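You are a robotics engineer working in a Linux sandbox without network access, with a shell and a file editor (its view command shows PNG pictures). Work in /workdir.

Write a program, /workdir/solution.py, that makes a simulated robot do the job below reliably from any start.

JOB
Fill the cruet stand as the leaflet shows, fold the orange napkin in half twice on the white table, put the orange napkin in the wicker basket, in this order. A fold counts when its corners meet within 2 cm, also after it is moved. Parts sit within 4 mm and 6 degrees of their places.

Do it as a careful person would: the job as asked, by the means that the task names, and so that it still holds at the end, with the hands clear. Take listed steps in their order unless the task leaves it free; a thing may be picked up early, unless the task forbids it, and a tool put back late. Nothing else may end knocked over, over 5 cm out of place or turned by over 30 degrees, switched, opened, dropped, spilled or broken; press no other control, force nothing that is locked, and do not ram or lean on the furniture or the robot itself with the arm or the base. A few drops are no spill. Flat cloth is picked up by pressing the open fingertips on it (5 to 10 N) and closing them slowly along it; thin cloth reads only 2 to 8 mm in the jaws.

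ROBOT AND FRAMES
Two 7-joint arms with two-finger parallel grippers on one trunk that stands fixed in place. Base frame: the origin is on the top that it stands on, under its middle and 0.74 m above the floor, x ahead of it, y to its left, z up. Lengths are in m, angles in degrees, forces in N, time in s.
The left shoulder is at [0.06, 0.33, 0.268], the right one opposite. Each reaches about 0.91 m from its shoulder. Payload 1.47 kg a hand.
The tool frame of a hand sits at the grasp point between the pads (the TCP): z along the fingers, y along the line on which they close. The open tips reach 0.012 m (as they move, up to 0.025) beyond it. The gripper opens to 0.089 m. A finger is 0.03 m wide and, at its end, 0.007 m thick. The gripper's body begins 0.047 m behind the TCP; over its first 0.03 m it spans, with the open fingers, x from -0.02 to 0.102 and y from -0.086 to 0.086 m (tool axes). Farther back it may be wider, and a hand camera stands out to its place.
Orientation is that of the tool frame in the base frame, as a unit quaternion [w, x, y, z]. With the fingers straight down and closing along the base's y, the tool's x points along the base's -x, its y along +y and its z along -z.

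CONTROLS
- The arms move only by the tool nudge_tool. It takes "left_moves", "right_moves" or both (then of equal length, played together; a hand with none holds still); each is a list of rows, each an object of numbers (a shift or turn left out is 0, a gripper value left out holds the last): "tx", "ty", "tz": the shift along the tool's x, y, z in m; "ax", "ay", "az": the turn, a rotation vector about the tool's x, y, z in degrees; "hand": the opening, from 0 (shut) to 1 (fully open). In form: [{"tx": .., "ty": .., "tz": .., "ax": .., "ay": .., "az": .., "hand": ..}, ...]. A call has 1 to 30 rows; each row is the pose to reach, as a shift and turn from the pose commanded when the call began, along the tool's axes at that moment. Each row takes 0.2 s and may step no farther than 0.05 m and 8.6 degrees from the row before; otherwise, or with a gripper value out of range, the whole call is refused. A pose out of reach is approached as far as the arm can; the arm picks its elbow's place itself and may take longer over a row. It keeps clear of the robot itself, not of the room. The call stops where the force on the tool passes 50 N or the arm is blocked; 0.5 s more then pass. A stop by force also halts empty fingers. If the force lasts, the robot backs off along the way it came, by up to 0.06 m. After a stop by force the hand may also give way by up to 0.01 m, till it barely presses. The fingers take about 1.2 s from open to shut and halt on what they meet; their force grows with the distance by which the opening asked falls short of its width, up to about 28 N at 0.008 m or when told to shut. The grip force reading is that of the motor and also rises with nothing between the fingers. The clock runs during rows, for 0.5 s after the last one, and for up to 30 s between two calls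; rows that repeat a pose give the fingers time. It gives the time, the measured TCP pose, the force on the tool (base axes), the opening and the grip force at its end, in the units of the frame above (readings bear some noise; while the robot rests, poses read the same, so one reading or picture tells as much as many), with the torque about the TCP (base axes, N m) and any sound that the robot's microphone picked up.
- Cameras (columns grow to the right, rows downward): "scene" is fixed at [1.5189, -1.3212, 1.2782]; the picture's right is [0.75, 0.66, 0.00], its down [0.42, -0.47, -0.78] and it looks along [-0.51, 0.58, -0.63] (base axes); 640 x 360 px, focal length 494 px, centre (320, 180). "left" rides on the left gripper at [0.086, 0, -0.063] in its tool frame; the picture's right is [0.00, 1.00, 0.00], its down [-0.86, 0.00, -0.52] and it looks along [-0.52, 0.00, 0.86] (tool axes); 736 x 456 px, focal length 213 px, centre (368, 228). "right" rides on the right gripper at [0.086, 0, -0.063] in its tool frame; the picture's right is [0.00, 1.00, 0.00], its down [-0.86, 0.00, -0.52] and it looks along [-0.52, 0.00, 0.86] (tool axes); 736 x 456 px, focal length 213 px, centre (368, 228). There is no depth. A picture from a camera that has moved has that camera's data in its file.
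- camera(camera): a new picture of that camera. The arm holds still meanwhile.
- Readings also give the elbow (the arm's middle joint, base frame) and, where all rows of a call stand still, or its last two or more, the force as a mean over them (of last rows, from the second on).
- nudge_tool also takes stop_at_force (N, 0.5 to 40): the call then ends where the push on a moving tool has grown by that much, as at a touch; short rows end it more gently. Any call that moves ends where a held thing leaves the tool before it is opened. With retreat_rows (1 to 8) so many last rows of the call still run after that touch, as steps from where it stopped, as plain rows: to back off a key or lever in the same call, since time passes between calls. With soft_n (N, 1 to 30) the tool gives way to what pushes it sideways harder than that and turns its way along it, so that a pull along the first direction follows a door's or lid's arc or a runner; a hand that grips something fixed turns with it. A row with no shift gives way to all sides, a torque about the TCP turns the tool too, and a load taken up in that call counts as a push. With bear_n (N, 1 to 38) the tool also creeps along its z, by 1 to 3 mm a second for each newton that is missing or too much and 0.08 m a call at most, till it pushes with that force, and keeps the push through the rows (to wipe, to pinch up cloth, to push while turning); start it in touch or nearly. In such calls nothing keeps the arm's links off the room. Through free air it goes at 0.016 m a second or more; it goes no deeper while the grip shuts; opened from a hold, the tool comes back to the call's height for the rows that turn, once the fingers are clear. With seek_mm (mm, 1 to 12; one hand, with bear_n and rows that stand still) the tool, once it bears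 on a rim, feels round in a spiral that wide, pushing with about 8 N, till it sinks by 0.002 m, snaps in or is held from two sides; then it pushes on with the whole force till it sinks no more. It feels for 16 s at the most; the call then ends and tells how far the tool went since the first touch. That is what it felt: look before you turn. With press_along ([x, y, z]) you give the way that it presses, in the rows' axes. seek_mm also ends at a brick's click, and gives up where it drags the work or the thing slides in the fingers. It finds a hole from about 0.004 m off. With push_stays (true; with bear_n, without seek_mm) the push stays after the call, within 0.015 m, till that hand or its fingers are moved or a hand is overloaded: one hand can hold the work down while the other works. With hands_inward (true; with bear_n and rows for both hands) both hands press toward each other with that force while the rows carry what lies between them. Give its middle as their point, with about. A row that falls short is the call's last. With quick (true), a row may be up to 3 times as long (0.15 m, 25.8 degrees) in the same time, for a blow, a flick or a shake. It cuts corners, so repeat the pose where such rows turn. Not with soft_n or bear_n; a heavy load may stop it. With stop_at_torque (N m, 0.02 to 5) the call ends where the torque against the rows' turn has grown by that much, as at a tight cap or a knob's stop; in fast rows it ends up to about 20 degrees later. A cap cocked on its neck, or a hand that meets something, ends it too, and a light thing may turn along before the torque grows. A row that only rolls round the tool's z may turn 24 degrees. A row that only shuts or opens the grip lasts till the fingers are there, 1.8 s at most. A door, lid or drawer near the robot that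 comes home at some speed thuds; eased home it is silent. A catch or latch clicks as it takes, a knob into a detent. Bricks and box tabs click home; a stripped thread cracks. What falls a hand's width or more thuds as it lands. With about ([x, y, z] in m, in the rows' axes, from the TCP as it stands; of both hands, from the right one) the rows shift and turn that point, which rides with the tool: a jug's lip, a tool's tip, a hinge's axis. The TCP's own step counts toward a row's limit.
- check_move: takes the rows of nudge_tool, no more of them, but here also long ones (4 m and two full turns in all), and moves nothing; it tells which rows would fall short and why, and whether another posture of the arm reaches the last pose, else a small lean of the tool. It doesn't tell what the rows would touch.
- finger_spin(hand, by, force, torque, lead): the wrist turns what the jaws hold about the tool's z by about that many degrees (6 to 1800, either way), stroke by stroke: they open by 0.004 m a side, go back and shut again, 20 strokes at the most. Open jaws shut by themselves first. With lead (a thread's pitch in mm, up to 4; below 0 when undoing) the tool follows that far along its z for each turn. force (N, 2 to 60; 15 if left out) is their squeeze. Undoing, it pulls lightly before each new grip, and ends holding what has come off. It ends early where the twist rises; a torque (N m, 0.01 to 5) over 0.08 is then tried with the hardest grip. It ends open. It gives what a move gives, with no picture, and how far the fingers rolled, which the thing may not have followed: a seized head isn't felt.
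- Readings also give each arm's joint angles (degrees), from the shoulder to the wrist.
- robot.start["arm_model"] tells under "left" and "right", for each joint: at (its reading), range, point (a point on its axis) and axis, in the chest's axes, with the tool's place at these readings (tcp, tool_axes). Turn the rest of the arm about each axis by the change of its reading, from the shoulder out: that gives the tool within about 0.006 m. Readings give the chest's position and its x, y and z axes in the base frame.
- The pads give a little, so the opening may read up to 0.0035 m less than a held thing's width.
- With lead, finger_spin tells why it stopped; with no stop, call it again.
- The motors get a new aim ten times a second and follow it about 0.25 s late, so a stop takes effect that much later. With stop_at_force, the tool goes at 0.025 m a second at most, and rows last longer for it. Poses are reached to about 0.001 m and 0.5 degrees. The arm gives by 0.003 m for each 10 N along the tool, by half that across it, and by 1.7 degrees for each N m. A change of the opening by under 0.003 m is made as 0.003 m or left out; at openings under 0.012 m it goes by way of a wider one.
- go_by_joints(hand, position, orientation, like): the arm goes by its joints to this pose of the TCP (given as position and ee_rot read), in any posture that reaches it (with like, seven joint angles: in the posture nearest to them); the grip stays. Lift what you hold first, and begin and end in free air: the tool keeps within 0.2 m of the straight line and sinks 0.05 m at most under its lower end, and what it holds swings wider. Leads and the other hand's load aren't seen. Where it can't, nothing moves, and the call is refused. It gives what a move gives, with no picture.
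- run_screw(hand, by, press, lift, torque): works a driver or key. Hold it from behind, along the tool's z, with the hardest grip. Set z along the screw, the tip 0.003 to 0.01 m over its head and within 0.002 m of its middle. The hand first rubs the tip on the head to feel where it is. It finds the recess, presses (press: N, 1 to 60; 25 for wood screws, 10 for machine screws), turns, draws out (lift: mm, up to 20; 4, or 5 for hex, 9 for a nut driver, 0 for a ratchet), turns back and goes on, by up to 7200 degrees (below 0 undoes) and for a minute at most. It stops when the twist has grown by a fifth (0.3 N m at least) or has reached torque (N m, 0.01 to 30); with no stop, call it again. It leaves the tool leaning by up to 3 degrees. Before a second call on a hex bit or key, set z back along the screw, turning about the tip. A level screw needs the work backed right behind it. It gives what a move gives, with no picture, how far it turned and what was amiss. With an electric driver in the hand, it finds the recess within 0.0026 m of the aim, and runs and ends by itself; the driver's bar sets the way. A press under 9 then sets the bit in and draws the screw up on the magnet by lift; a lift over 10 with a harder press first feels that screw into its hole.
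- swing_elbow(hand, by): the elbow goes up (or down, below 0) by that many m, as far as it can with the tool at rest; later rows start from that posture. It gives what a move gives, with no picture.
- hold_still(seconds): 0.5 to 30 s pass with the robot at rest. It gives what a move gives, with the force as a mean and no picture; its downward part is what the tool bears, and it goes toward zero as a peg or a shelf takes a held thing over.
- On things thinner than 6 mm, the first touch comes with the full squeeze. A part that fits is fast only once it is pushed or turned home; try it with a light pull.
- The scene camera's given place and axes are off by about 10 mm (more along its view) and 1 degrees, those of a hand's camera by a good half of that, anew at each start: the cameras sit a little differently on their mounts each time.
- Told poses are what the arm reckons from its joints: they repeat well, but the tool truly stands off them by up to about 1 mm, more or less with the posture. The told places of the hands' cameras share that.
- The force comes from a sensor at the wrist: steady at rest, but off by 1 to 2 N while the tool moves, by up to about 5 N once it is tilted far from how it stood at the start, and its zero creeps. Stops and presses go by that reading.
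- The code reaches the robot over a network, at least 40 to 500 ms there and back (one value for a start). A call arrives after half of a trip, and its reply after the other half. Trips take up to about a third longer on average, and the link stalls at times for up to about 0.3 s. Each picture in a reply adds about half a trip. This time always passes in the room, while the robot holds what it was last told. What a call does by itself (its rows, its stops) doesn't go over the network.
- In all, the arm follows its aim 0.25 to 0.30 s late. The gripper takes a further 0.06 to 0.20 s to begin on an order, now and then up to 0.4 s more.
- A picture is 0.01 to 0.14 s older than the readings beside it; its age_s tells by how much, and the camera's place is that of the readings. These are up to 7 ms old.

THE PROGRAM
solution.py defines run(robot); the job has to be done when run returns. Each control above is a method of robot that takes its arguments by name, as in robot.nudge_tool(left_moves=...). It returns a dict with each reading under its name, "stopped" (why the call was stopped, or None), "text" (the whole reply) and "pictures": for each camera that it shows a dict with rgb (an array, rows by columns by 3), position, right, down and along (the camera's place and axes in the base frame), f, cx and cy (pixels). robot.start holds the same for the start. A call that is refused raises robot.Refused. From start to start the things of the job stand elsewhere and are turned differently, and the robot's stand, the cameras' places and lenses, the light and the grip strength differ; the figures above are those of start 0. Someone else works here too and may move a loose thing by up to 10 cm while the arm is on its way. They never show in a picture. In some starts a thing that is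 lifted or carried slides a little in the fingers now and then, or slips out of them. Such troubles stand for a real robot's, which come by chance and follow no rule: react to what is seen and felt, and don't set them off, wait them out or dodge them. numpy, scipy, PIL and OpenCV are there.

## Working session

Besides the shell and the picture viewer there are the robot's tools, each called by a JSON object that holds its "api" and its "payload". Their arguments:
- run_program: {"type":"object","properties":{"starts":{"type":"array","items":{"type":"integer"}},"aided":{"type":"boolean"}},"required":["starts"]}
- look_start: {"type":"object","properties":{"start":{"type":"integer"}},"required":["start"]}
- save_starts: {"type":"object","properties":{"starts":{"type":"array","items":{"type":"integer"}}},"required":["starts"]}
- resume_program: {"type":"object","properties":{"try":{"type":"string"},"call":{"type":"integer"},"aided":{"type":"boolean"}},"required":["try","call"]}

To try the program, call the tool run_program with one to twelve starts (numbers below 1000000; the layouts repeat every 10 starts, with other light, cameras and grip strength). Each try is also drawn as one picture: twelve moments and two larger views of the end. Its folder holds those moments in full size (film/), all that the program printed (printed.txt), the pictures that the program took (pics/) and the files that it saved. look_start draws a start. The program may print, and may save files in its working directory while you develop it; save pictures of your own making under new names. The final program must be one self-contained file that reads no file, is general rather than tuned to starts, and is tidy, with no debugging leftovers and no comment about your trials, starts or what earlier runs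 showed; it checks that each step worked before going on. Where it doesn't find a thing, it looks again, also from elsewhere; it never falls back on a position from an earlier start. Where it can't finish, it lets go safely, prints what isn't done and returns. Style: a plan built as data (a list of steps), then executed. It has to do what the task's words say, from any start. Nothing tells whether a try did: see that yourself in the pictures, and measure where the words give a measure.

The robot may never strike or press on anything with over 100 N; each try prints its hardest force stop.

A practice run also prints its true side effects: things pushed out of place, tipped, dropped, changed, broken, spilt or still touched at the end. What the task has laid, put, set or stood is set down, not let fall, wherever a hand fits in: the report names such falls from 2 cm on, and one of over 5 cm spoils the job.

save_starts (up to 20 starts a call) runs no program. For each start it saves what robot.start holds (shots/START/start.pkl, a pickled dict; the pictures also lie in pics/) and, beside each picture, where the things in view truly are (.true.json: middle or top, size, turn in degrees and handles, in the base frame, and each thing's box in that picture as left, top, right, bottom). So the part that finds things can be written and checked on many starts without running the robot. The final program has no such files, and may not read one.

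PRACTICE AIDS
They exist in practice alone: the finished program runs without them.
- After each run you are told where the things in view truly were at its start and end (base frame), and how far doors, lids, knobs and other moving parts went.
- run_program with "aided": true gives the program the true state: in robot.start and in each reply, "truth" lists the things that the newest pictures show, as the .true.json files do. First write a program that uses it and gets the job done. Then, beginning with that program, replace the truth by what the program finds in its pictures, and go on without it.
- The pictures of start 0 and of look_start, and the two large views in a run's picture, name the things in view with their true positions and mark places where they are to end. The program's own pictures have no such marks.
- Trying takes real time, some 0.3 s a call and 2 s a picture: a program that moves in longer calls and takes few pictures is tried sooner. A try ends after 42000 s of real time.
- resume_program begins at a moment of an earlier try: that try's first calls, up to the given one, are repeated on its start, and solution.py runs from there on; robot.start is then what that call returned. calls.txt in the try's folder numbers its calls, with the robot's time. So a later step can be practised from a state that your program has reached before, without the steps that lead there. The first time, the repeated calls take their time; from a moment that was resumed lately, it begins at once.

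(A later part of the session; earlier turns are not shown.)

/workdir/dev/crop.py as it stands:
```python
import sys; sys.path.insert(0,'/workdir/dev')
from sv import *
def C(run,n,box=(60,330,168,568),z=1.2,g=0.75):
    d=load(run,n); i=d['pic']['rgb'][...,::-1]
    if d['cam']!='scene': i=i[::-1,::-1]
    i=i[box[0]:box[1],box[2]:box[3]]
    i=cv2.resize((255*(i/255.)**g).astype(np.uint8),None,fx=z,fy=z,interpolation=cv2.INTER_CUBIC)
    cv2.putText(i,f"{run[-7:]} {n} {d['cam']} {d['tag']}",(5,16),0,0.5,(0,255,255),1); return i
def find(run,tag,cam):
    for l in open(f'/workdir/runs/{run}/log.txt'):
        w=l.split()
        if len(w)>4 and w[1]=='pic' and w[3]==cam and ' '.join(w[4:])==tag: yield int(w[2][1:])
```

```bash
cd /workdir && cat dev/hooks.py dev/keys.py dev/v17.py dev/e17.py
```

```text
# ---- development hooks (never part of the final program)
import pickle, sys, time, json
LOG=open('log.txt','w',buffering=1)
def log(*a): print(*a,file=LOG)
TRUTH={}; TAG=['']; NPIC=[0]; NCALL=[0]
def tag(s): TAG[0]=s; log('##',s)
def _note(reply):
    for t in reply.get('truth') or []: TRUTH[t['name']]=t
_call=Arms.call
def _logged(self,control,**a):
    r=_call(self,control,**a); _note(r); NCALL[0]+=1
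    if control=='camera':
        p=dict(r['pictures'][a['camera']]); n=f"v{NPIC[0]:03d}"; NPIC[0]+=1
        p['png']=cv2.imencode('.png',p.pop('rgb'))[1]
        pickle.dump({'pic':p,'cam':a['camera'],'tag':TAG[0],'truth':r.get('truth'),'st':{k:v for k,v in self.state.items() if k.startswith(('left_','right_','time'))}},open(n+'.pkl','wb'))
        log(NCALL[0],'pic',n,a['camera'],TAG[0])
    else:
        hs=[h for h in HANDS if h+'_moves' in a or a.get('hand')==h]
        log(NCALL[0],f"{self.state['time_s']:.1f}",control[:6],{k:v for k,v in a.items() if 'moves' not in k} or '',*[f"{h[0].upper()}{len(a.get(h+'_moves',[]))} {self.state[h+'_position']} F{self.state[h+'_wrist_force']} o{self.state[h+'_opening']} g{self.state[h+'_finger_force']} J{self.state[h+'_joint angles']}" for h in hs],r['stopped'] or '',{k:v for k,v in r.items() if 'sound' in k} or '')
    return r
Arms.call=_logged
KEYS={0: [1.5189, -1.3212, 1.2782], 1: [0.9404, -0.6714, 1.1221], 2: [1.0626, -0.7783, 1.0618], 3: [1.0503, 0.8657, 1.0641], 4: [1.0118, -0.5262, 1.098], 5: [0.9328, -0.9006, 0.9283], 6: [1.2064, 0.8439, 1.2965], 7: [1.0581, 0.5806, 1.1113], 8: [1.1185, -0.9251, 1.4035], 9: [1.0326, -0.9259, 0.9563], 10: [0.7777, -1.0269, 0.8725], 11: [1.0116, -1.1749, 1.1002], 12: [1.0293, -0.8537, 1.0238], 13: [1.0589, -0.64, 0.9019], 14: [1.2025, -1.4376, 1.182], 15: [1.0995, -0.5753, 1.1729], 16: [0.8624, -0.6647, 1.1892], 17: [0.9785, 0.6123, 1.1249], 18: [0.9003, 0.5086, 1.1704], 19: [1.238, -1.1471, 1.1384]}
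def which(robot):
    p=robot.start['pictures']['scene']['position']
    for k,v in KEYS.items():
        if np.abs(np.array(v)-p).max()<1e-3: return k
VARIANTS={0:dict(at=.085,depth=.043,carry=(.026,.086,'press')),1:dict(at=.085,depth=.043,carry=(.035,.086,'press')),2:dict(at=.085,depth=.043,carry=(.045,.086,'press')),
3:dict(at=.085,depth=.04,carry=(.06,.08,'press')),4:dict(at=.085,depth=.04,carry=(.035,.086,'air')),5:dict(at=.085,depth=.04,carry=(.045,.086,'air')),
6:dict(at=.085,depth=.047,carry=(.06,.08,'air')),7:dict(at=.085,depth=.047,carry=(.026,.086,'half')),8:dict(at=.085,depth=.047,carry=(.035,.086,'half')),
9:dict(at=.095,depth=.043,carry=(.08,.086,'press')),10:dict(at=.075,depth=.043,carry=(.045,.065,'press')),12:dict(at=.085,depth=.037,bear=9,carry=(.026,.086,'air'))}
SIGN={'right':-1,'left':1}
ext=lambda o: 0.025-0.055*(1-np.sqrt(1-(max(0,o-0.018)/0.11)**2))
def reach(h,tip,side,lean=(0,0),pitch_only=False):
    tip=np.asarray(tip,float); home=(SHOULDER[h]-tip)[:2]; t=unit(home)*(1 if np.linalg.norm(home)>0.45 else -1)
    if pitch_only: t=heading(side)*(np.sign(heading(side)@t) if np.linalg.norm(home)>0.45 else np.sign(heading(side)[1])*SIGN[h])
    for more in range(0,46,2):
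        P=at_tip(tip,attitude(side,np.asarray(lean,float)+t*more))
        if within_reach(h,P,15 if tip[0]>0.6 else 20) and np.linalg.norm((P.p-WRIST_BACK*P.R[:,2]-SHOULDER[h])[:2])>(0.245 if tip[2]<0.2 else 0.2): return shifted(P,UP*0.015*abs(P.R[2,0]))
    raise Trouble(f'{h} cannot reach {tip}')
def side_for(h,p,D):
    out=np.asarray(p)[:2]-SHOULDER[h][:2]
    return max((D+90,D-90),key=lambda s: heading(s)@out)
def run(robot):
    k=which(robot); A=Arms(robot); _note(robot.start); V=VARIANTS[k]; print(V); ix=[]; X=np.array([1.,0]); Y=np.array([0.,1])
    def pic(s,*cs):
        for c in cs: tag(s); A.call('camera',camera=c)
        t=TRUTH['orange napkin']; log(s,'own',t['own_corners'],'out',t['corners'],t['top_z'],t['lies_open'])
        return np.array(t['own_corners'])[ix]
    f=lambda v: '(%d,%d,%d)'%tuple(np.round(1000*v)) if len(v)>2 and abs(v[2])>0.006 else '(%d,%d)'%tuple(np.round(1000*v[:2]))
    def tell(name,n): print(name,*[f(v-n[0]) for v in n[1:]],'max',int(1000*max(np.linalg.norm(a-b) for a in n for b in n)),'z',int(1000*TRUTH['orange napkin']['top_z']))
    def outline(d):
        O=np.array(TRUTH['orange napkin']['corners'])[:,:2]; return O[np.argmax(O@np.array(d))]
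    def go(goal,op=None):
        L={h:A.arc(h,goal[h]) for h in goal}; A.follow([{h:L[h][i] for h in L} for i in range(8)],step=0.045,opening=op)
    def free(*W,**kw):
        try: A.follow(list(W),**kw)
        except Slipped: log('slipped while free'); A.follow(list(W)[-1:],**kw)
    def slide(c,a,path):
        at=lambda c,a,z: at_tip(np.r_[c,z],attitude(a))
        go({'left':at(c,a,0.16)},0.07); A.raise_elbow('left')
        A.move('left',at(c,a,0.025)); A.move('left',at(c,a,0.0),step=0.008)
        A.call('nudge_tool',left_moves=[{}]*4,bear_n=5)
        for c1,a1 in path:
            z=tip_of(A.pose('left'))[2]; n=max(1,int(abs(a1-a)/4))
            A.move('left',*[at(c+(c1-c)*t,a+(a1-a)*t,z) for t in np.arange(1,n+1)/n],step=0.02,bear_n=5); c,a=c1,a1
        free({'left':at(c,a,0.03)},{'left':at(c+[0.03,0.03],a,0.2)})
    def press(at,op,t,bear,U,aim=0):
        hs=list(at(0.03)); A.follow([at(0.06),at(0.032)],opening=op,step=0.03)
        if any(abs(A.opening(h)-op)>0.002 for h in hs): A.grip(hs,op)
        A.follow([at(0.008+t+ext(op)-0.025)],step=0.008)
        zero={h:(A.force(h),np.array(A.state[h+'_torque'])) for h in hs}; turn={h:0.0 for h in hs}
        for it in range(6):
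            A.call('nudge_tool',**{h+'_moves':[{'ax':turn[h]}]*(6 if it==0 else 4) for h in hs},bear_n=bear,push_stays=True); lev={}
            for h in hs:
                R=A.pose(h).R; F=A.force(h)-zero[h][0]; M=np.array(A.state[h+'_torque'])-zero[h][1]-np.cross(R[:,2]*ext(op),F)
                lev[h]=M@R[:,0]/max(F[2],2)/(op/2+0.003); turn[h]=float(np.clip(lev[h],-1,1)*0.035/(op+0.007)*(abs(lev[h])>0.35))
            rolls={h:float(-U@side_and_lean(A.pose(h).R)[1]) for h in hs}
            log('level',[round(float(v),2) for v in lev.values()],[round(v,2) for v in rolls.values()],[round(float(tip_of(A.pose(h))[2]),4) for h in hs])
            if not any(turn.values()): break
        return {h:max(0,np.tan(np.radians(rolls[h])))*(op+0.007)*(t>0) for h in hs},it
    def squeeze(T,U,fixed,bear,extra=0):
        M={}; n=max(5,int(max(A.opening(h) for h in T)/0.005))
        for h,t in T.items():
            P=A.pose(h); o0=A.opening(h); s=np.sign(P.R[:2,1]@U); finger=lambda o: np.array([0,fixed*s*o/2,ext(o)]); rows=[]
            tilt=lambda o: np.degrees(np.arctan((t+extra*np.clip((o0-0.01-o)/0.015,0,1))/(o+0.007)))
            for o in np.linspace(o0,0,n+1)[1:]:
                a=-s*(tilt(max(o,0.02))-tilt(o0)); Q=Rotation.from_euler('x',a,degrees=True).as_matrix(); d=finger(o0)-Q@finger(o)
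                if extra: d[2]-=extra*np.clip((o0-0.01-o)/0.015,0,1)
                rows.append(dict(tx=d[0],ty=d[1],tz=d[2],ax=a,hand=max(o,0.014)/0.089 if o>0 else 0.0))
            M[h+'_moves']=rows+[rows[-1]]*3
        rep=A.call('nudge_tool',**M,bear_n=bear)
        if rep['stopped']: print('  stopped',rep['stopped'][:60])
        rows=[{'tz':z,'hand':0.0} for z in (-0.002,-0.004,-0.005,-0.005,-0.006,-0.006)]
        A.call('nudge_tool',**{h+'_moves':rows for h in T})
    def take(name,h,hem,D,layers,depth,extra,side,outside=0.008):
        U=heading(D); op=depth+outside; t=0.0007*layers; mid=hem+U*(depth-op/2)
        at=lambda z: {h:reach(h,np.r_[mid,z],side,-U*np.degrees(np.arctan(t/(op+0.007))),True)}
        tag(name+':go'); go({h:reach(h,np.r_[mid,0.2],side)},op); A.raise_elbow(h)
        T,it=press(at,op,t,6,U); pic(name+':pressed',h); squeeze(T,U,1,6,extra); n=pic(name+':pinched',h)
        mid=tip_of(A.pose(h))[:2]; A.move(h,reach(h,np.r_[mid,0.04],side),step=0.008)
        print(name,h,'it',it,'t',round(1000*T[h],1),'o',A.opening(h)); return mid
    def spread(h,U,wide):
        R=A.pose(h).R; rows=[]
        for o in np.linspace(0.004,wide,6)[1:]:
            d=R.T@np.r_[U*o/2,abs(R[2,1])*o/2]; rows.append(dict(tx=d[0],ty=d[1],tz=d[2],hand=max(o,0.014)/0.089))
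        A.call('nudge_tool',**{h+'_moves':rows+[rows[-1]]*2})
    try:
        ty=TRUTH['white table']['top'][1]; B=TRUTH['wicker basket inside']; b=np.array(B['top'][:2])
        C=np.array(TRUTH['orange napkin']['own_corners'])[:,:2]; c=C.mean(0)
        ix+=[int(np.argmax((C-c)@np.array(d))) for d in [(-1,-1),(-1,1),(1,-1),(1,1)]]; nr,nl,fr,fl=C[ix]
        ac=bearing(nl-nr+fl-fr); yn=ty+0.235; goal=np.array([0.385,yn])
        A.follow([{h:Pose(np.r_[A.pose(h).p[:2],0.36],A.pose(h).R) for h in HANDS}])
        A.move('right',Pose(np.array([0.5,A.pose('right').p[1],0.36]),A.pose('right').R))
        go({'right':at_tip([0.5,-0.2,0.33],attitude(90)),'left':at_tip(np.r_[c,0.25],attitude(ac-90))},0.07); A.raise_elbow('right')
        tag('sl'); slide(c,ac-90,[(np.array([goal[0],c[1]-0.02]),0),(goal,0)])
        nr,nl,fr,fl=pic('sl:done','left')[:,:2]
        # fold 1
        r,l=(nr+fr)/2,(nl+fl)/2; ac=bearing(l-r); m=(l+r)/2+heading(ac)*0.005+X*V.get('bias',0); half=np.linalg.norm(l-r)/2-0.021
        line=lambda m,a,z,yaw=0,t=False: {h:reach(h,np.r_[m+g*heading(a)*half,z],a+yaw,(0,0),t) for h,g in SIGN.items()}
        go(line(m,ac,0.2),0.08); A.raise_elbow('right'); A.raise_elbow('left')
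        tag('f1:start'); T,it=press(lambda z: line(m,ac,z,V.get('yaw',-8),True),0.08,0,7,heading(ac-90)); squeeze(T,heading(ac-90),0,7); n=pic('f1:pinched','left','right')
        print('f1 it',it,'gaps',int(1000*(n[2]-n[0])[0]),int(1000*(n[3]-n[1])[0]))
        A.follow([line(m,ac,0.04)],step=0.008); hang=0.132
        A.follow([line(m,ac,hang+0.025)],step=0.02)
        s=np.array([0.305,yn]); e=s+X*(hang+0.04)
        A.follow([line(s,90,hang+0.025)],step=0.02)
        A.follow([line(s,90,hang+0.012),line(s+X*0.05,90,hang-0.015),line(e-X*0.02,90,0.02),line(e,90,0.012)],step=0.02)
        A.grip(HANDS,0.022); free(line(e,90,0.052),line(e,90,0.2),step=0.02)
        ix[:]=[ix[i] for i in (2,0,1,3)]     # L1..L4 after fold 2
        n=pic('f1:done','left','right'); print('FOLD1 free',f(n[1]-n[0]),'held',f(n[2]-n[3]))
        go({'right':at_tip([0.45,min(ty-0.15,-0.15),0.3],attitude(0))})
        # fold 2
        K=np.array([n[2:,0].max(),n[2:,1].max()]); W=unit(outline([1,1])-K); D=bearing((n[0]+n[1]-n[2]-n[3])); U=heading(D); h='left'; sd=D+90
        mid=take('f2',h,K+W*V['at'],D,2,V.get('depth',0.047),0.001,sd); side=(K+W*V['at']-(n[2]+n[3])[:2]/2)@heading(sd)*heading(sd)
        at=lambda p,z,lean=0,t=False: reach(h,np.r_[p,z],sd,U*lean,t)
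        A.move(h,at(mid+U*0.015,0.08),at(mid+U*0.06,0.14),step=0.02); n=pic('f2:up',h); print(' up free',f(n[1]-n[0]),'held',f(n[2]-n[3]))
        aim=lambda n: (n[0]+n[1])[:2]/2+side; o=aim(n); lean=V.get('lean',0); z=0.008+0.009*np.sin(np.radians(lean))
        A.move(h,*[at(o-U*s,s-0.033,lean*t) for s,t in ((0.16,0),(0.12,0.4),(0.085,0.8))],step=0.02); n=pic('f2:near',h); print(' moved',f(aim(n)-o)); o=aim(n)
        A.move(h,at(o-U*0.06,0.03,lean,True),at(o-U*V.get('short',0.04),z,lean,True),step=0.01); pic('f2:down',h)
        spread(h,U,0.03); tell('open',pic('f2:open',h)); P=A.pose(h); sw=V.get('sweep',0.005)
        free({h:shifted(P,np.r_[U*sw,0])},{h:shifted(P,np.r_[U*sw,0.03])},step=0.008); free({h:at(o-U*0.08,0.15)},step=0.03)
        n=pic('f2:done',h); tell('FOLD2',n)
        # carry
        h='left' if b[1]>0 else 'right'
        if h=='right': go({'left':at_tip([0.42,ty+0.45,0.3],attitude(0))})
        s,op,mode=V['carry']; Ue=unit(outline([-1,1])-n[:,:2].mean(0)); D=bearing(Ue)-45; mid=n[:,:2].mean(0)+heading(D)*s
        tag('c:go'); go({h:reach(h,np.r_[mid,0.2],D)},op); A.raise_elbow(h)
        T,it=press(lambda z:{h:reach(h,np.r_[mid,z],D,(0,0),True)},op,0,V.get('bear',6),heading(D+90)); pic('c:pressed',h); squeeze(T,heading(D+90),0,V.get('bear',6)); pic('c:pinched',h)
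        A.move(h,reach(h,np.r_[mid,0.04],D),step=0.008); print('c',h,'it',it,'o',A.opening(h)); length=0.24-s; U=heading(D)
        A.move(h,reach(h,np.r_[mid+U*0.05,0.13],D),reach(h,np.r_[mid+U*0.08,length+0.06],D),step=0.025); tell(' up',pic('c:up',h))
        D=B['yaw']-45; U=heading(D); e=b-U*(0.112-s); at=lambda s,z,t=False: reach(h,np.r_[e+U*s,z],D,(0,0),t); S=length
        go({h:at(S,length+0.06)}); pic('c:hang',h)
        A.move(h,at(S,length-0.01),at(S-0.04,length-0.05),at(0.025,0.035),step=0.02); A.move(h,at(0,0.016,True),step=0.008); pic('c:down',h)
        if mode=='air': A.grip([h],0.05)
        else:
            A.call('nudge_tool',**{h+'_moves':[{}]*6},bear_n=4,push_stays=True); wide=op if mode=='press' else 0.05
            rows=[{'hand':o/0.089,'tz':0.025-ext(o)} for o in np.arange(0.014,wide,0.006)]
            A.call('nudge_tool',**{h+'_moves':rows+[rows[-1]]*2},bear_n=4)
        free({h:shifted(A.pose(h),UP*0.04)},{h:at(0,0.15)},step=0.02); n=pic('c:done',h); tell('BASKET',n); print(' open',TRUTH['orange napkin']['lies_open'])
        e=n[:,:2].mean(0)+U*0.02; A.move(h,at(0,0.07,True),opening=0.0); A.move(h,at(0,0.016,True),step=0.01)
        A.call('nudge_tool',**{h+'_moves':[{}]*6},bear_n=5); free({h:shifted(A.pose(h),UP*0.04)},{h:at(0,0.15)},step=0.02); tell('PATTED',pic('c:patted',h))
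    except Trouble as e:
        print('TROUBLE',TAG[0],e); pic('trouble','right','left')
```

```bash
cd /workdir && cat dev/f1.py dev/tags.py dev/rect.py dev/geo.py dev/mock16.py && python dev/f1.py 020 021 && grep -n -A22 "## f1:pinched" runs/021_start2/log.txt | cut -c1-330 | head -40
```

```text
import sys,re,ast,glob,pickle,numpy as np
from scipy.spatial.transform import Rotation as Rot
for run in sys.argv[1:]:
  for d in sorted(glob.glob(f'/workdir/runs/{run}_start*')):
    S={}
    for fn in sorted(glob.glob(d+'/v00[0-4].pkl')):
        p=pickle.load(open(fn,'rb')); t=[t for t in p['truth'] if t['name']=='orange napkin']
        if t: S[p['tag']]=(np.array(t[0]['own_corners']),p['st'])
    if 'f1:done' not in S: continue
    C=S['sl:done'][0]; c=C.mean(0); ix=[int(np.argmax((C-c)[:,:2]@np.array(v))) for v in [(-1,-1),(-1,1),(1,-1),(1,1)]]
    C=C[ix]*1000; P,st=S['f1:pinched']; P=P[ix]*1000; D=S['f1:done'][0][ix]*1000; r=np.array(st['right_position'])*1000; l=np.array(st['left_position'])*1000
    I=lambda *v: ' '.join('%4d'%round(x) for x in v)
    print(d[14:].ljust(12),'w',I(C[2,0]-C[0,0],C[3,0]-C[1,0]),'| off R',I(r[0]-(C[0,0]+C[2,0])/2,r[1]-(C[0,1]+C[2,1])/2),'L',I(l[0]-(C[1,0]+C[3,0])/2,(C[1,1]+C[3,1])/2-l[1]),'| R',I(r[0]-P[0,0],P[2,0]-r[0]),'L',I(l[0]-P[1,0],P[3,0]-l[0]),'| o',I(st['right_opening']*1e4,st['left_opening']*1e4),'| res',I(*(D[0]-D[2])[:2],*(D[1]-D[3])[:2]))
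import sys; sys.path.insert(0,'/workdir/dev')
from crop import *
# usage: tags.py cols zoom box run:tag:cam ...
cols=int(sys.argv[1]); z=float(sys.argv[2]); box=tuple(map(int,sys.argv[3].split(','))); ims=[]
for a in sys.argv[4:]:
    runs,tags,cams=a.split('/')
    for r in runs.split(',')[1:]:
        run=runs.split(',')[0]+'_start'+r
        for t in tags.split(','):
            for c in cams.split(','):
                for n in find(run,t,{'l':'left','r':'right','s':'scene'}[c]): ims.append(C(run,n,box,z))
cv2.imwrite('/workdir/view/a.png',mont(ims,cols))
import sys; sys.path.insert(0,'/workdir/dev')
from crop import *
def rect(run,n,c=None,half=0.21,px=0.0006,z=0.001,ang=0):
    d=load(run,n); p=d['pic']; T=[t for t in d['truth'] if t['name']=='orange napkin'][0]; K=np.array(T['own_corners'])
    if c is None: c=np.array(T['centre'][:2])
    N=int(2*half/px); v,u=np.mgrid[:N,:N]; a=np.radians(ang); R=np.array([[np.cos(a),-np.sin(a)],[np.sin(a),np.cos(a)]])
    P=np.dstack([np.dstack([half-v*px,half-u*px])@R.T+c,np.full((N,N),z)])-p['position']
    w=P@np.array(p['along']); U=p['cx']+p['f']*(P@np.array(p['right']))/w; V=p['cy']+p['f']*(P@np.array(p['down']))/w
    i=cv2.remap(p['rgb'][...,::-1],(U-0.5).astype('f4'),(V-0.5).astype('f4'),cv2.INTER_CUBIC).copy()
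    for j,k in enumerate(K):
        q=(k[:2]-c)@R; xy=(int((half-q[1])/px),int((half-q[0])/px)); cv2.circle(i,xy,3,(255,0,0),1); cv2.putText(i,str(j),xy,0,0.5,(255,0,0),1)
    cv2.putText(i,f"{run[-7:]} {d['cam']} {d['tag']}",(5,16),0,0.5,(0,255,255),1)
    return i
if __name__=='__main__':
    ims=[rect('010_start0',next(find('010_start0','sl:done','left'))),rect('010_start0',next(find('010_start0','f1:done','left')))]
    cv2.imwrite('/workdir/view/a.png',mont(ims,2))
import numpy as np, cv2, pickle, json
def proj(p,P):
    d=np.asarray(P,float)-p['position']; z=d@p['along']
    return np.stack([p['cx']+p['f']*(d@p['right'])/z,p['cy']+p['f']*(d@p['down'])/z],-1)
def ray(p,uv):
    uv=np.asarray(uv,float)
    return (uv[...,0:1]-p['cx'])/p['f']*p['right']+(uv[...,1:2]-p['cy'])/p['f']*p['down']+p['along']
def onplane(p,uv,z=0):
    r=ray(p,uv); return p['position']+r*((z-p['position'][2])/r[...,2:3])
def warp(p,o,u,v,W,H,res):
    xs,ys=np.meshgrid((np.arange(W)+.5)*res,(np.arange(H)+.5)*res)
    P=np.asarray(o)+xs[...,None]*np.asarray(u)+ys[...,None]*np.asarray(v)
    uv=proj(p,P).astype(np.float32)-0.5
    return cv2.remap(p['rgb'],uv[...,0],uv[...,1],cv2.INTER_CUBIC)
def truth(s):
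    d={}
    for c in ['scene','left','right']:
        for t in json.load(open(f'/workdir/shots/{s}/pics/000_{c}.true.json'))['things']: d[t['name']]=t
    return d
def start(s): return pickle.load(open(f'/workdir/shots/{s}/start.pkl','rb'))
import sys; sys.path.insert(0,'/workdir/dev')
from mock import *
import copy, collide, io, contextlib
os.makedirs('/tmp/mock',exist_ok=True); os.chdir('/tmp/mock')
import solution as S
class M(Mock):
    def __init__(s,k):
        super().__init__(k); s.k=k; s.T={t['name']:t for t in s.start['truth']}; s.W=collide.world(s.T); s.near={}
    def nudge_tool(s,left_moves=None,right_moves=None,**kw):
        st0=dict(s.st); n=len(left_moves or right_moves)
        for i in sorted(set(list(range(1,n,3))+[n])):
            s.st=dict(st0); r=super().nudge_tool(left_moves and left_moves[:i],right_moves and right_moves[:i],**kw)
            for h in ('left','right'):
                if abs(s.st[h+'_joint angles'][6])>165: s.near[S.TAG[0]+' J7'+h]=int(s.st[h+'_joint angles'][6])
            for name,d in collide.gaps(s.st,s.W).items():
                if d<0.015: key=S.TAG[0]+' '+name; s.near[key]=min(s.near.get(key,99),int(d*1000))
        return r
    def camera(s,camera):
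        T=copy.deepcopy(s.T); N=T['orange napkin']; ty=T['white table']['top'][1]
        C=np.array(N['own_corners']); sg=np.sign(C[:,:2]-C[:,:2].mean(0)); t=S.TAG[0]
        if t.startswith(('sl','f1:p')): C[:,:2]=[0.385,ty+0.235]+sg*0.1715
        elif t.startswith(('f1','f2:p')): C[:,0]=0.35; C[:,1]=ty+0.235+sg[:,1]*0.1715; N['corners']=[[0.5,ty+0.405,0]]
        elif t.startswith('c:d'): C[:,:2]=np.array(T['wicker basket inside']['top'][:2])-0.082
        else: C[:,0]=0.35; C[:,1]=ty+0.06; N['corners']=[[0.35,ty+0.23,0]]
        N['own_corners']=C.tolist()
        return {'pictures':{camera:s.start['pictures'][camera]},'truth':list(T.values())}
for k in list(range(11))+[12]:
    m=M(k); o=io.StringIO()
    with contextlib.redirect_stdout(o): S.run(m)
    print(k,[l for l in o.getvalue().split('\n') if 'TROUBLE' in l],m.near)
020_start0   w  342  335 | off R    0   26 L    0   17 | R  125  131 L  129  130 | o   28   28 | res   -2   -5    0   -5
020_start1   w  342  337 | off R    0   25 L    1   16 | R  124  130 L  130  130 | o   28   24 | res   -2   -3   -4   -4
020_start10  w  342  335 | off R    0   26 L    0   16 | R  121  130 L  130  127 | o   27   27 | res   -3   -3   -1   -4
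020_start12  w  342  337 | off R    2   26 L    2   16 | R  148  128 L  130  130 | o   20   27 | res  -32   13   -4   11
020_start2   w  342  336 | off R    0   26 L    0   16 | R  123  128 L  130  128 | o   29   24 | res   -3   -4   -1   -5
020_start3   w  342  335 | off R    1   26 L    0   16 | R  125  131 L  126  131 | o   27   31 | res   -2   -4   -3   -3
020_start4   w  342  335 | off R    0   27 L    0   17 | R  125  132 L  130  128 | o   32   27 | res   -3   -4   -1   -4
020_start5   w  342  335 | off R    0   26 L    1   17 | R  125  132 L  130  128 | o   29   24 | res   -1   -4   -4   -5
020_start6   w  342  334 | off R    0   26 L   -1   16 | R  125  128 L  130  129 | o   29   24 | res   -3   -2   -2   -2
020_start7   w  342  336 | off R    0   27 L    0   16 | R  124  126 L  128  127 | o   28   28 | res   -3   -7   -1   -8
020_start8   w  342  336 | off R    0   25 L    0   16 | R  126  130 L  131  131 | o   27   27 | res   -3    0   -3    1
020_start9   w  342  336 | off R    0   26 L    0   16 | R  125  128 L  129  131 | o   32   27 | res   -2   -4   -3   -5
021_start0   w  342  337 | off R   -1   26 L    0   16 | R  126  133 L  132  132 | o   28   28 | res   -4    1   -3    0
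021_start1   w  342  337 | off R    0   26 L    0   17 | R  126  130 L  131  132 | o   28   24 | res   -2   -1   -3   -2
021_start10  w  342  335 | off R    2   30 L    1   16 | R  131  131 L  132  130 | o   25   27 | res  -18    5   -2    5
021_start12  w  342  336 | off R    0   27 L   -1   16 | R  122  129 L  131  131 | o   27   25 | res  -23    6   -5    9
021_start2   w  342  336 | off R    0   26 L    0   17 | R  124  128 L  133  130 | o   24   24 | res  -14   -1   -4    7
021_start3   w  342  336 | off R    0   26 L    0   16 | R  126  131 L  130  132 | o   27   23 | res   -3   -1   -3   -1
021_start4   w  342  336 | off R    0   25 L    0   17 | R  126  131 L  132  129 | o   32   27 | res   -4   -1   -2   -2
021_start5   w  342  335 | off R    0   26 L    0   16 | R  126  132 L  130  132 | o   32   24 | res   -2   -1   -3   -1
021_start6   w  342  335 | off R   -2   26 L    1   17 | R  124  132 L  129  129 | o   29   24 | res   -2   -2   -3    0
021_start7   w  342  336 | off R    0   26 L    0   16 | R  123  130 L  131  130 | o   28   28 | res   -1   -1   -2   -2
021_start8   w  340  336 | off R    1   25 L    0   16 | R  150  124 L  131  131 | o   24   27 | res  -32   12   -2   12
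021_start9   w  342  337 | off R    0   26 L    0   16 | R  127  132 L  128  130 | o   24   24 | res  -16    5   -3    7
24:## f1:pinched
25-19 pic v001 left f1:pinched
26:## f1:pinched
27-20 pic v002 right f1:pinched
28-f1:pinched own [[0.511, -0.059, 0.001], [0.513, 0.285, 0.001], [0.25, 0.283, 0.001], [0.258, -0.058, 0.001]] out [[0.25, 0.283, 0.001], [0.258, -0.058, 0.001], [0.511, -0.059, 0.001], [0.513, 0.285, 0.001]] 0.025 0.8
29-21 48.1 nudge_  L5 [0.3827, 0.2696, 0.0653] F[0.1, -2.5, -0.4] o0.0024 g27.9 J[13.3, -8.2, -2.9, 157.1, -0.2, 31.3, 100.4] R5 [0.3835, -0.0319, 0.0651] F[-0.2, 2.8, 0.2] o0.0024 g26.9 J[20.5, 10.8, 21.8, 135.0, -6.6, 34.9, -42.2]  
30-22 50.1 nudge_  L6 [0.3829, 0.2683, 0.1816] F[0.3, -1.6, -0.2] o0.0024 g28.0 J[12.2, -24.7, -1.2, 148.8, -0.9, 55.7, 102.0] R6 [0.3823, -0.031, 0.1816] F[-0.1, 2.0, 0.0] o0.0024 g27.8 J[19.7, -2.7, 23.0, 127.8, 1.0, 54.9, -47.9]  
31-23 51.7 nudge_  L4 [0.3047, 0.2608, 0.1816] F[0.1, -2.7, -0.4] o0.0024 g27.8 J[15.0, -43.2, 0.8, 160.7, 0.5, 62.3, 105.3] R4 [0.3048, -0.0405, 0.1824] F[0.0, 3.1, -0.5] o0.0024 g27.9 J[23.8, -15.6, 25.1, 139.5, 7.7, 54.9, -46.4]  
32-24 55.3 nudge_  L14 [0.4769, 0.2607, 0.0364] F[-0.1, -1.6, 0.3] o0.0024 g28.0 J[11.4, 11.9, -1.9, 138.8, 1.4, 29.5, 98.2] R14 [0.4775, -0.0399, 0.0382] F[-1.3, 1.7, 4.7] o0.0024 g27.4 J[18.2, 25.0, 16.8, 119.4, -11.0, 37.1, -47.7]  
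33-25 57.6 nudge_  L1 [0.4766, 0.2607, 0.0364] F[-0.1, 0.1, 0.0] o0.0216 g0.1 J[11.4, 11.8, -1.9, 138.8, 1.3, 29.5, 98.2] R1 [0.4786, -0.0393, 0.0389] F[-0.3, -0.1, 0.0] o0.0216 g0.1 J[18.2, 25.2, 16.8, 119.0, -11.0, 37.6, -47.7]  
34-26 60.8 nudge_  L11 [0.4771, 0.2603, 0.2256] F[0.1, 0.3, 0.0] o0.0216 g0.1 J[11.5, -8.6, -1.9, 126.7, -0.4, 61.8, 100.2] R11 [0.475, -0.0415, 0.2221] F[0.4, 0.3, 0.3] o0.0216 g0.0 J[15.5, 7.6, 20.3, 109.3, -3.0, 63.7, -53.1]  
35-## f1:done
36-27 pic v003 left f1:done
37-## f1:done
38-28 pic v004 right f1:done
39-f1:done own [[0.358, -0.072, 0.001], [0.348, 0.263, 0.001], [0.344, 0.27, 0.002], [0.344, -0.073, 0.001]] out [[0.344, 0.27, 0.002], [0.344, -0.073, 0.001], [0.508, -0.057, 0.001], [0.498, 0.264, 0.004]] 0.024 0.52
40-29 65.6 nudge_  R16 [0.4495, -0.2747, 0.3246] F[0.0, 0.4, 0.5] o0.0216 g0.1 J[-1.1, -17.1, 7.7, 118.4, 2.5, 78.3, 5.9]  
41-## f2:go
42-30 69.5 nudge_  L16 [0.4329, 0.249, 0.2246] F[0.3, 0.2, 0.1] o0.0504 g0.1 J[20.1, -16.7, -7.3, 134.6, -2.3, 62.0, 14.8]  
43-31 71.5 nudge_  L6 [0.4338, 0.2506, 0.0576] F[0.1, -0.1, -0.2] o0.0504 g0.1 J[19.7, 2.3, -8.1, 146.9, 3.1, 30.8, 10.0]  
44-32 73.1 nudge_  L4 [0.4333, 0.2496, 0.0316] F[0.1, 0.2, -0.1] o0.0504 g0.0 J[19.5, 6.7, -7.4, 147.7, 5.5, 25.3, 8.1]  
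45-33 75.1 nudge_ {'bear_n': 6, 'push_stays': True} L6 [0.4332, 0.2495, 0.0238] F[-3.3, 0.6, 8.2] o0.0509 g0.6 J[19.4, 8.2, -7.2, 147.7, 6.1, 23.9, 7.9]  
46-level [0.41] [1.49] [-0.0012]
47-34 76.7 nudge_ {'bear_n': 6, 'push_stays': True} L4 [0.4332, 0.2494, 0.0239] F[-2.3, 0.2, 5.7] o0.0509 g0.5 J[19.4, 8.1, -7.1, 147.7, 6.1, 23.9, 7.8]  
48-level [0.57] [1.49] [-0.0011]
```

```bash
cd /workdir && for d in runs/020_start* runs/021_start*; do echo -n "$d "; grep -B5 -m1 "## f1:done" $d/log.txt | sed -n '1,3p' | sed -E 's/J\[[^]]*\]//g; s/nudge_//; s/^[0-9]+ [0-9.]+//; s/g[0-9.]+//g' | awk '{ $1=""; print }' | sed -E 's/\[[-0-9.]+, [-0-9.]+, ([-0-9.]+)\] F/z\1 F/g' | sed -n '2,3p' | tr '\n' '|' | cut -c1-220; grep -h FOLD1 $d/printed.txt; done
```

```text
runs/020_start0  z0.1813 F[-0.2, -0.9, -0.2] o0.0028 R4 z0.1815 F[0.0, 0.8, 0.2] o0.0028| z0.036 F[-0.2, -0.3, 0.1] o0.0028 R14 z0.0372 F[0.0, 0.6, 0.5] o0.0028|
FOLD1 free (-2,-5) held (0,-5)
runs/020_start1  z0.1808 F[0.2, 0.0, 0.1] o0.0024 R4 z0.1814 F[-0.1, 0.2, -0.5] o0.0024| z0.0377 F[0.0, 0.2, 0.0] o0.0024 R14 z0.0364 F[-0.2, 0.1, -0.1] o0.0024|
FOLD1 free (-2,-3) held (-4,-4)
runs/020_start10  z0.1823 F[0.0, -0.2, 0.0] o0.0027 R4 z0.1815 F[0.3, 0.3, 0.2] o0.0027| z0.0368 F[-0.2, 0.0, 0.1] o0.0027 R14 z0.0374 F[0.0, -0.3, 0.1] o0.0027|
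FOLD1 free (-3,-3) held (-1,-4)
runs/020_start12  z0.1813 F[0.2, 0.0, -0.3] o0.0027 R4 z0.1819 F[-0.1, 0.4, 0.2] o0.002| z0.0372 F[0.2, 0.0, -0.1] o0.0027 R14 z0.0379 F[-0.4, 0.2, 0.8] o0.002|
FOLD1 free (-32,13) held (-4,11)
runs/020_start2  z0.1818 F[0.2, -0.3, 0.0] o0.0024 R4 z0.1823 F[-0.2, 0.3, 0.2] o0.0029| z0.0374 F[-0.1, -0.4, 0.2] o0.0024 R14 z0.0371 F[-0.1, 0.9, 0.2] o0.0029|
FOLD1 free (-3,-4) held (-1,-5)
runs/020_start3  z0.1818 F[0.2, -0.3, 0.0] o0.0031 R4 z0.1819 F[0.0, 0.1, 0.2] o0.0027| z0.0374 F[0.3, -0.1, 0.0] o0.0031 R14 z0.0375 F[0.1, 0.1, -0.1] o0.0027|
FOLD1 free (-2,-4) held (-3,-3)
runs/020_start4  z0.1817 F[0.5, -0.6, -0.1] o0.0027 R4 z0.1825 F[0.6, 0.9, 0.6] o0.0032| z0.0366 F[0.3, -0.6, 0.5] o0.0027 R14 z0.0368 F[0.2, 0.6, 0.4] o0.0032|
FOLD1 free (-3,-4) held (-1,-4)
runs/020_start5  z0.1808 F[-0.1, -0.4, 0.3] o0.0024 R4 z0.1814 F[0.1, 0.8, 0.1] o0.0029| z0.037 F[-0.3, -0.3, 0.4] o0.0024 R14 z0.0371 F[-0.1, 0.3, 0.1] o0.0029|
FOLD1 free (-1,-4) held (-4,-5)
runs/020_start6  z0.1818 F[0.1, -0.5, -0.1] o0.0024 R4 z0.1816 F[-0.1, -0.2, -0.2] o0.0029| z0.0369 F[-0.2, 0.0, 0.1] o0.0024 R14 z0.0378 F[0.0, -0.1, 0.2] o0.0029|
FOLD1 free (-3,-2) held (-2,-2)
runs/020_start7  z0.1818 F[0.1, -0.6, 0.0] o0.0028 R4 z0.1823 F[0.1, 1.0, -0.2] o0.0028| z0.0376 F[0.0, -0.8, 0.3] o0.0028 R14 z0.0372 F[0.2, 1.1, 0.3] o0.0028|
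FOLD1 free (-3,-7) held (-1,-8)
runs/020_start8  z0.181 F[-0.3, -0.3, -0.3] o0.0027 R4 z0.1817 F[-0.2, 0.0, -0.1] o0.0027| z0.0375 F[0.0, -0.3, 0.3] o0.0027 R14 z0.0369 F[-0.2, 0.3, -0.4] o0.0027|
FOLD1 free (-3,0) held (-3,1)
runs/020_start9  z0.1819 F[-0.2, -0.6, -0.1] o0.0027 R4 z0.1812 F[0.0, 0.2, -0.2] o0.0032| z0.0374 F[-0.4, -0.4, -0.2] o0.0027 R14 z0.037 F[0.1, 0.0, 0.0] o0.0032|
FOLD1 free (-2,-4) held (-3,-5)
runs/021_start0  z0.1818 F[0.3, 0.3, 0.0] o0.0028 R4 z0.1824 F[0.2, 0.1, 0.2] o0.0028| z0.0373 F[0.0, 0.1, -0.2] o0.0028 R14 z0.0368 F[-0.3, 0.6, 0.1] o0.0028|
FOLD1 free (-4,1) held (-3,0)
runs/021_start1  z0.1806 F[0.3, -0.1, -0.1] o0.0024 R5 z0.182 F[0.2, -0.5, -0.6] o0.0028| z0.0371 F[0.1, -0.3, 0.4] o0.0024 R14 z0.0366 F[-0.2, 0.4, -0.1] o0.0028|
FOLD1 free (-2,-1) held (-3,-2)
runs/021_start10  z0.1811 F[-0.2, -1.9, -0.3] o0.0027 R5 z0.1812 F[-0.1, 1.9, 0.3] o0.0025| z0.0369 F[-0.3, -1.5, 0.0] o0.0027 R14 z0.0384 F[-0.4, 1.5, 2.3] o0.0025|
FOLD1 free (-18,5) held (-2,5)
runs/021_start12  z0.1819 F[0.1, -3.3, -0.2] o0.0025 R4 z0.1816 F[-0.3, 3.5, 0.1] o0.0027| z0.037 F[-0.1, -2.2, -0.1] o0.0025 R14 z0.0375 F[-0.3, 2.2, 0.2] o0.0027|
FOLD1 free (-23,6) held (-5,9)
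runs/021_start2  z0.1816 F[0.1, -2.7, -0.4] o0.0024 R4 z0.1824 F[0.0, 3.1, -0.5] o0.0024| z0.0364 F[-0.1, -1.6, 0.3] o0.0024 R14 z0.0382 F[-1.3, 1.7, 4.7] o0.0024|
FOLD1 free (-14,-1) held (-4,7)
runs/021_start3  z0.1817 F[0.2, -0.2, -0.1] o0.0023 R5 z0.1825 F[0.1, 0.1, 0.0] o0.0027| z0.0374 F[0.1, 0.0, 0.2] o0.0023 R14 z0.0381 F[0.1, 0.1, -0.1] o0.0027|
FOLD1 free (-3,-1) held (-3,-1)
runs/021_start4  z0.1818 F[0.4, -0.4, 0.1] o0.0027 R4 z0.1819 F[0.1, 0.0, -0.1] o0.0032| z0.0369 F[0.2, 0.2, 0.1] o0.0027 R14 z0.0375 F[0.0, 0.5, 0.4] o0.0032|
FOLD1 free (-4,-1) held (-2,-2)
runs/021_start5  z0.1809 F[-0.1, -0.4, 0.2] o0.0024 R5 z0.182 F[0.0, 0.6, 0.1] o0.0032| z0.0375 F[-0.1, -0.3, 0.3] o0.0024 R14 z0.0371 F[-0.1, 0.5, 0.2] o0.0032|
FOLD1 free (-2,-1) held (-3,-1)
runs/021_start6  z0.1808 F[-0.1, -0.1, -0.1] o0.0024 R5 z0.1816 F[0.1, 0.1, 0.0] o0.0029| z0.0371 F[-0.2, -0.1, 0.0] o0.0024 R14 z0.0381 F[-0.3, -0.2, 0.0] o0.0029|
FOLD1 free (-2,-2) held (-3,0)
runs/021_start7  z0.1809 F[-0.1, 0.0, 0.0] o0.0028 R4 z0.1816 F[0.1, 0.5, 0.3] o0.0028| z0.0362 F[-0.3, 0.0, 0.0] o0.0028 R14 z0.0371 F[0.2, 0.4, 0.3] o0.0028|
FOLD1 free (-1,-1) held (-2,-2)
runs/021_start8  z0.1811 F[-0.3, -0.1, 0.0] o0.0024 R5 z0.1822 F[0.1, 0.3, -0.1] o0.0024| z0.0376 F[-0.1, -0.2, 0.0] o0.0024 R14 z0.0382 F[-0.1, 0.0, 1.2] o0.0024|
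FOLD1 free (-32,12) held (-2,12)
runs/021_start9  z0.1815 F[-0.2, -1.4, -0.2] o0.0024 R5 z0.1808 F[0.1, 1.0, -0.2] o0.0024| z0.0368 F[-0.5, -1.4, -0.4] o0.0024 R14 z0.0388 F[-0.3, 1.4, 2.4] o0.0024|
FOLD1 free (-16,5) held (-3,7)
```

```bash
cd /workdir && python dev/tags.py 3 0.9 0,456,0,736 021,2,9,10,12,7,4/f1:done/r
```

```text
(no output)
```

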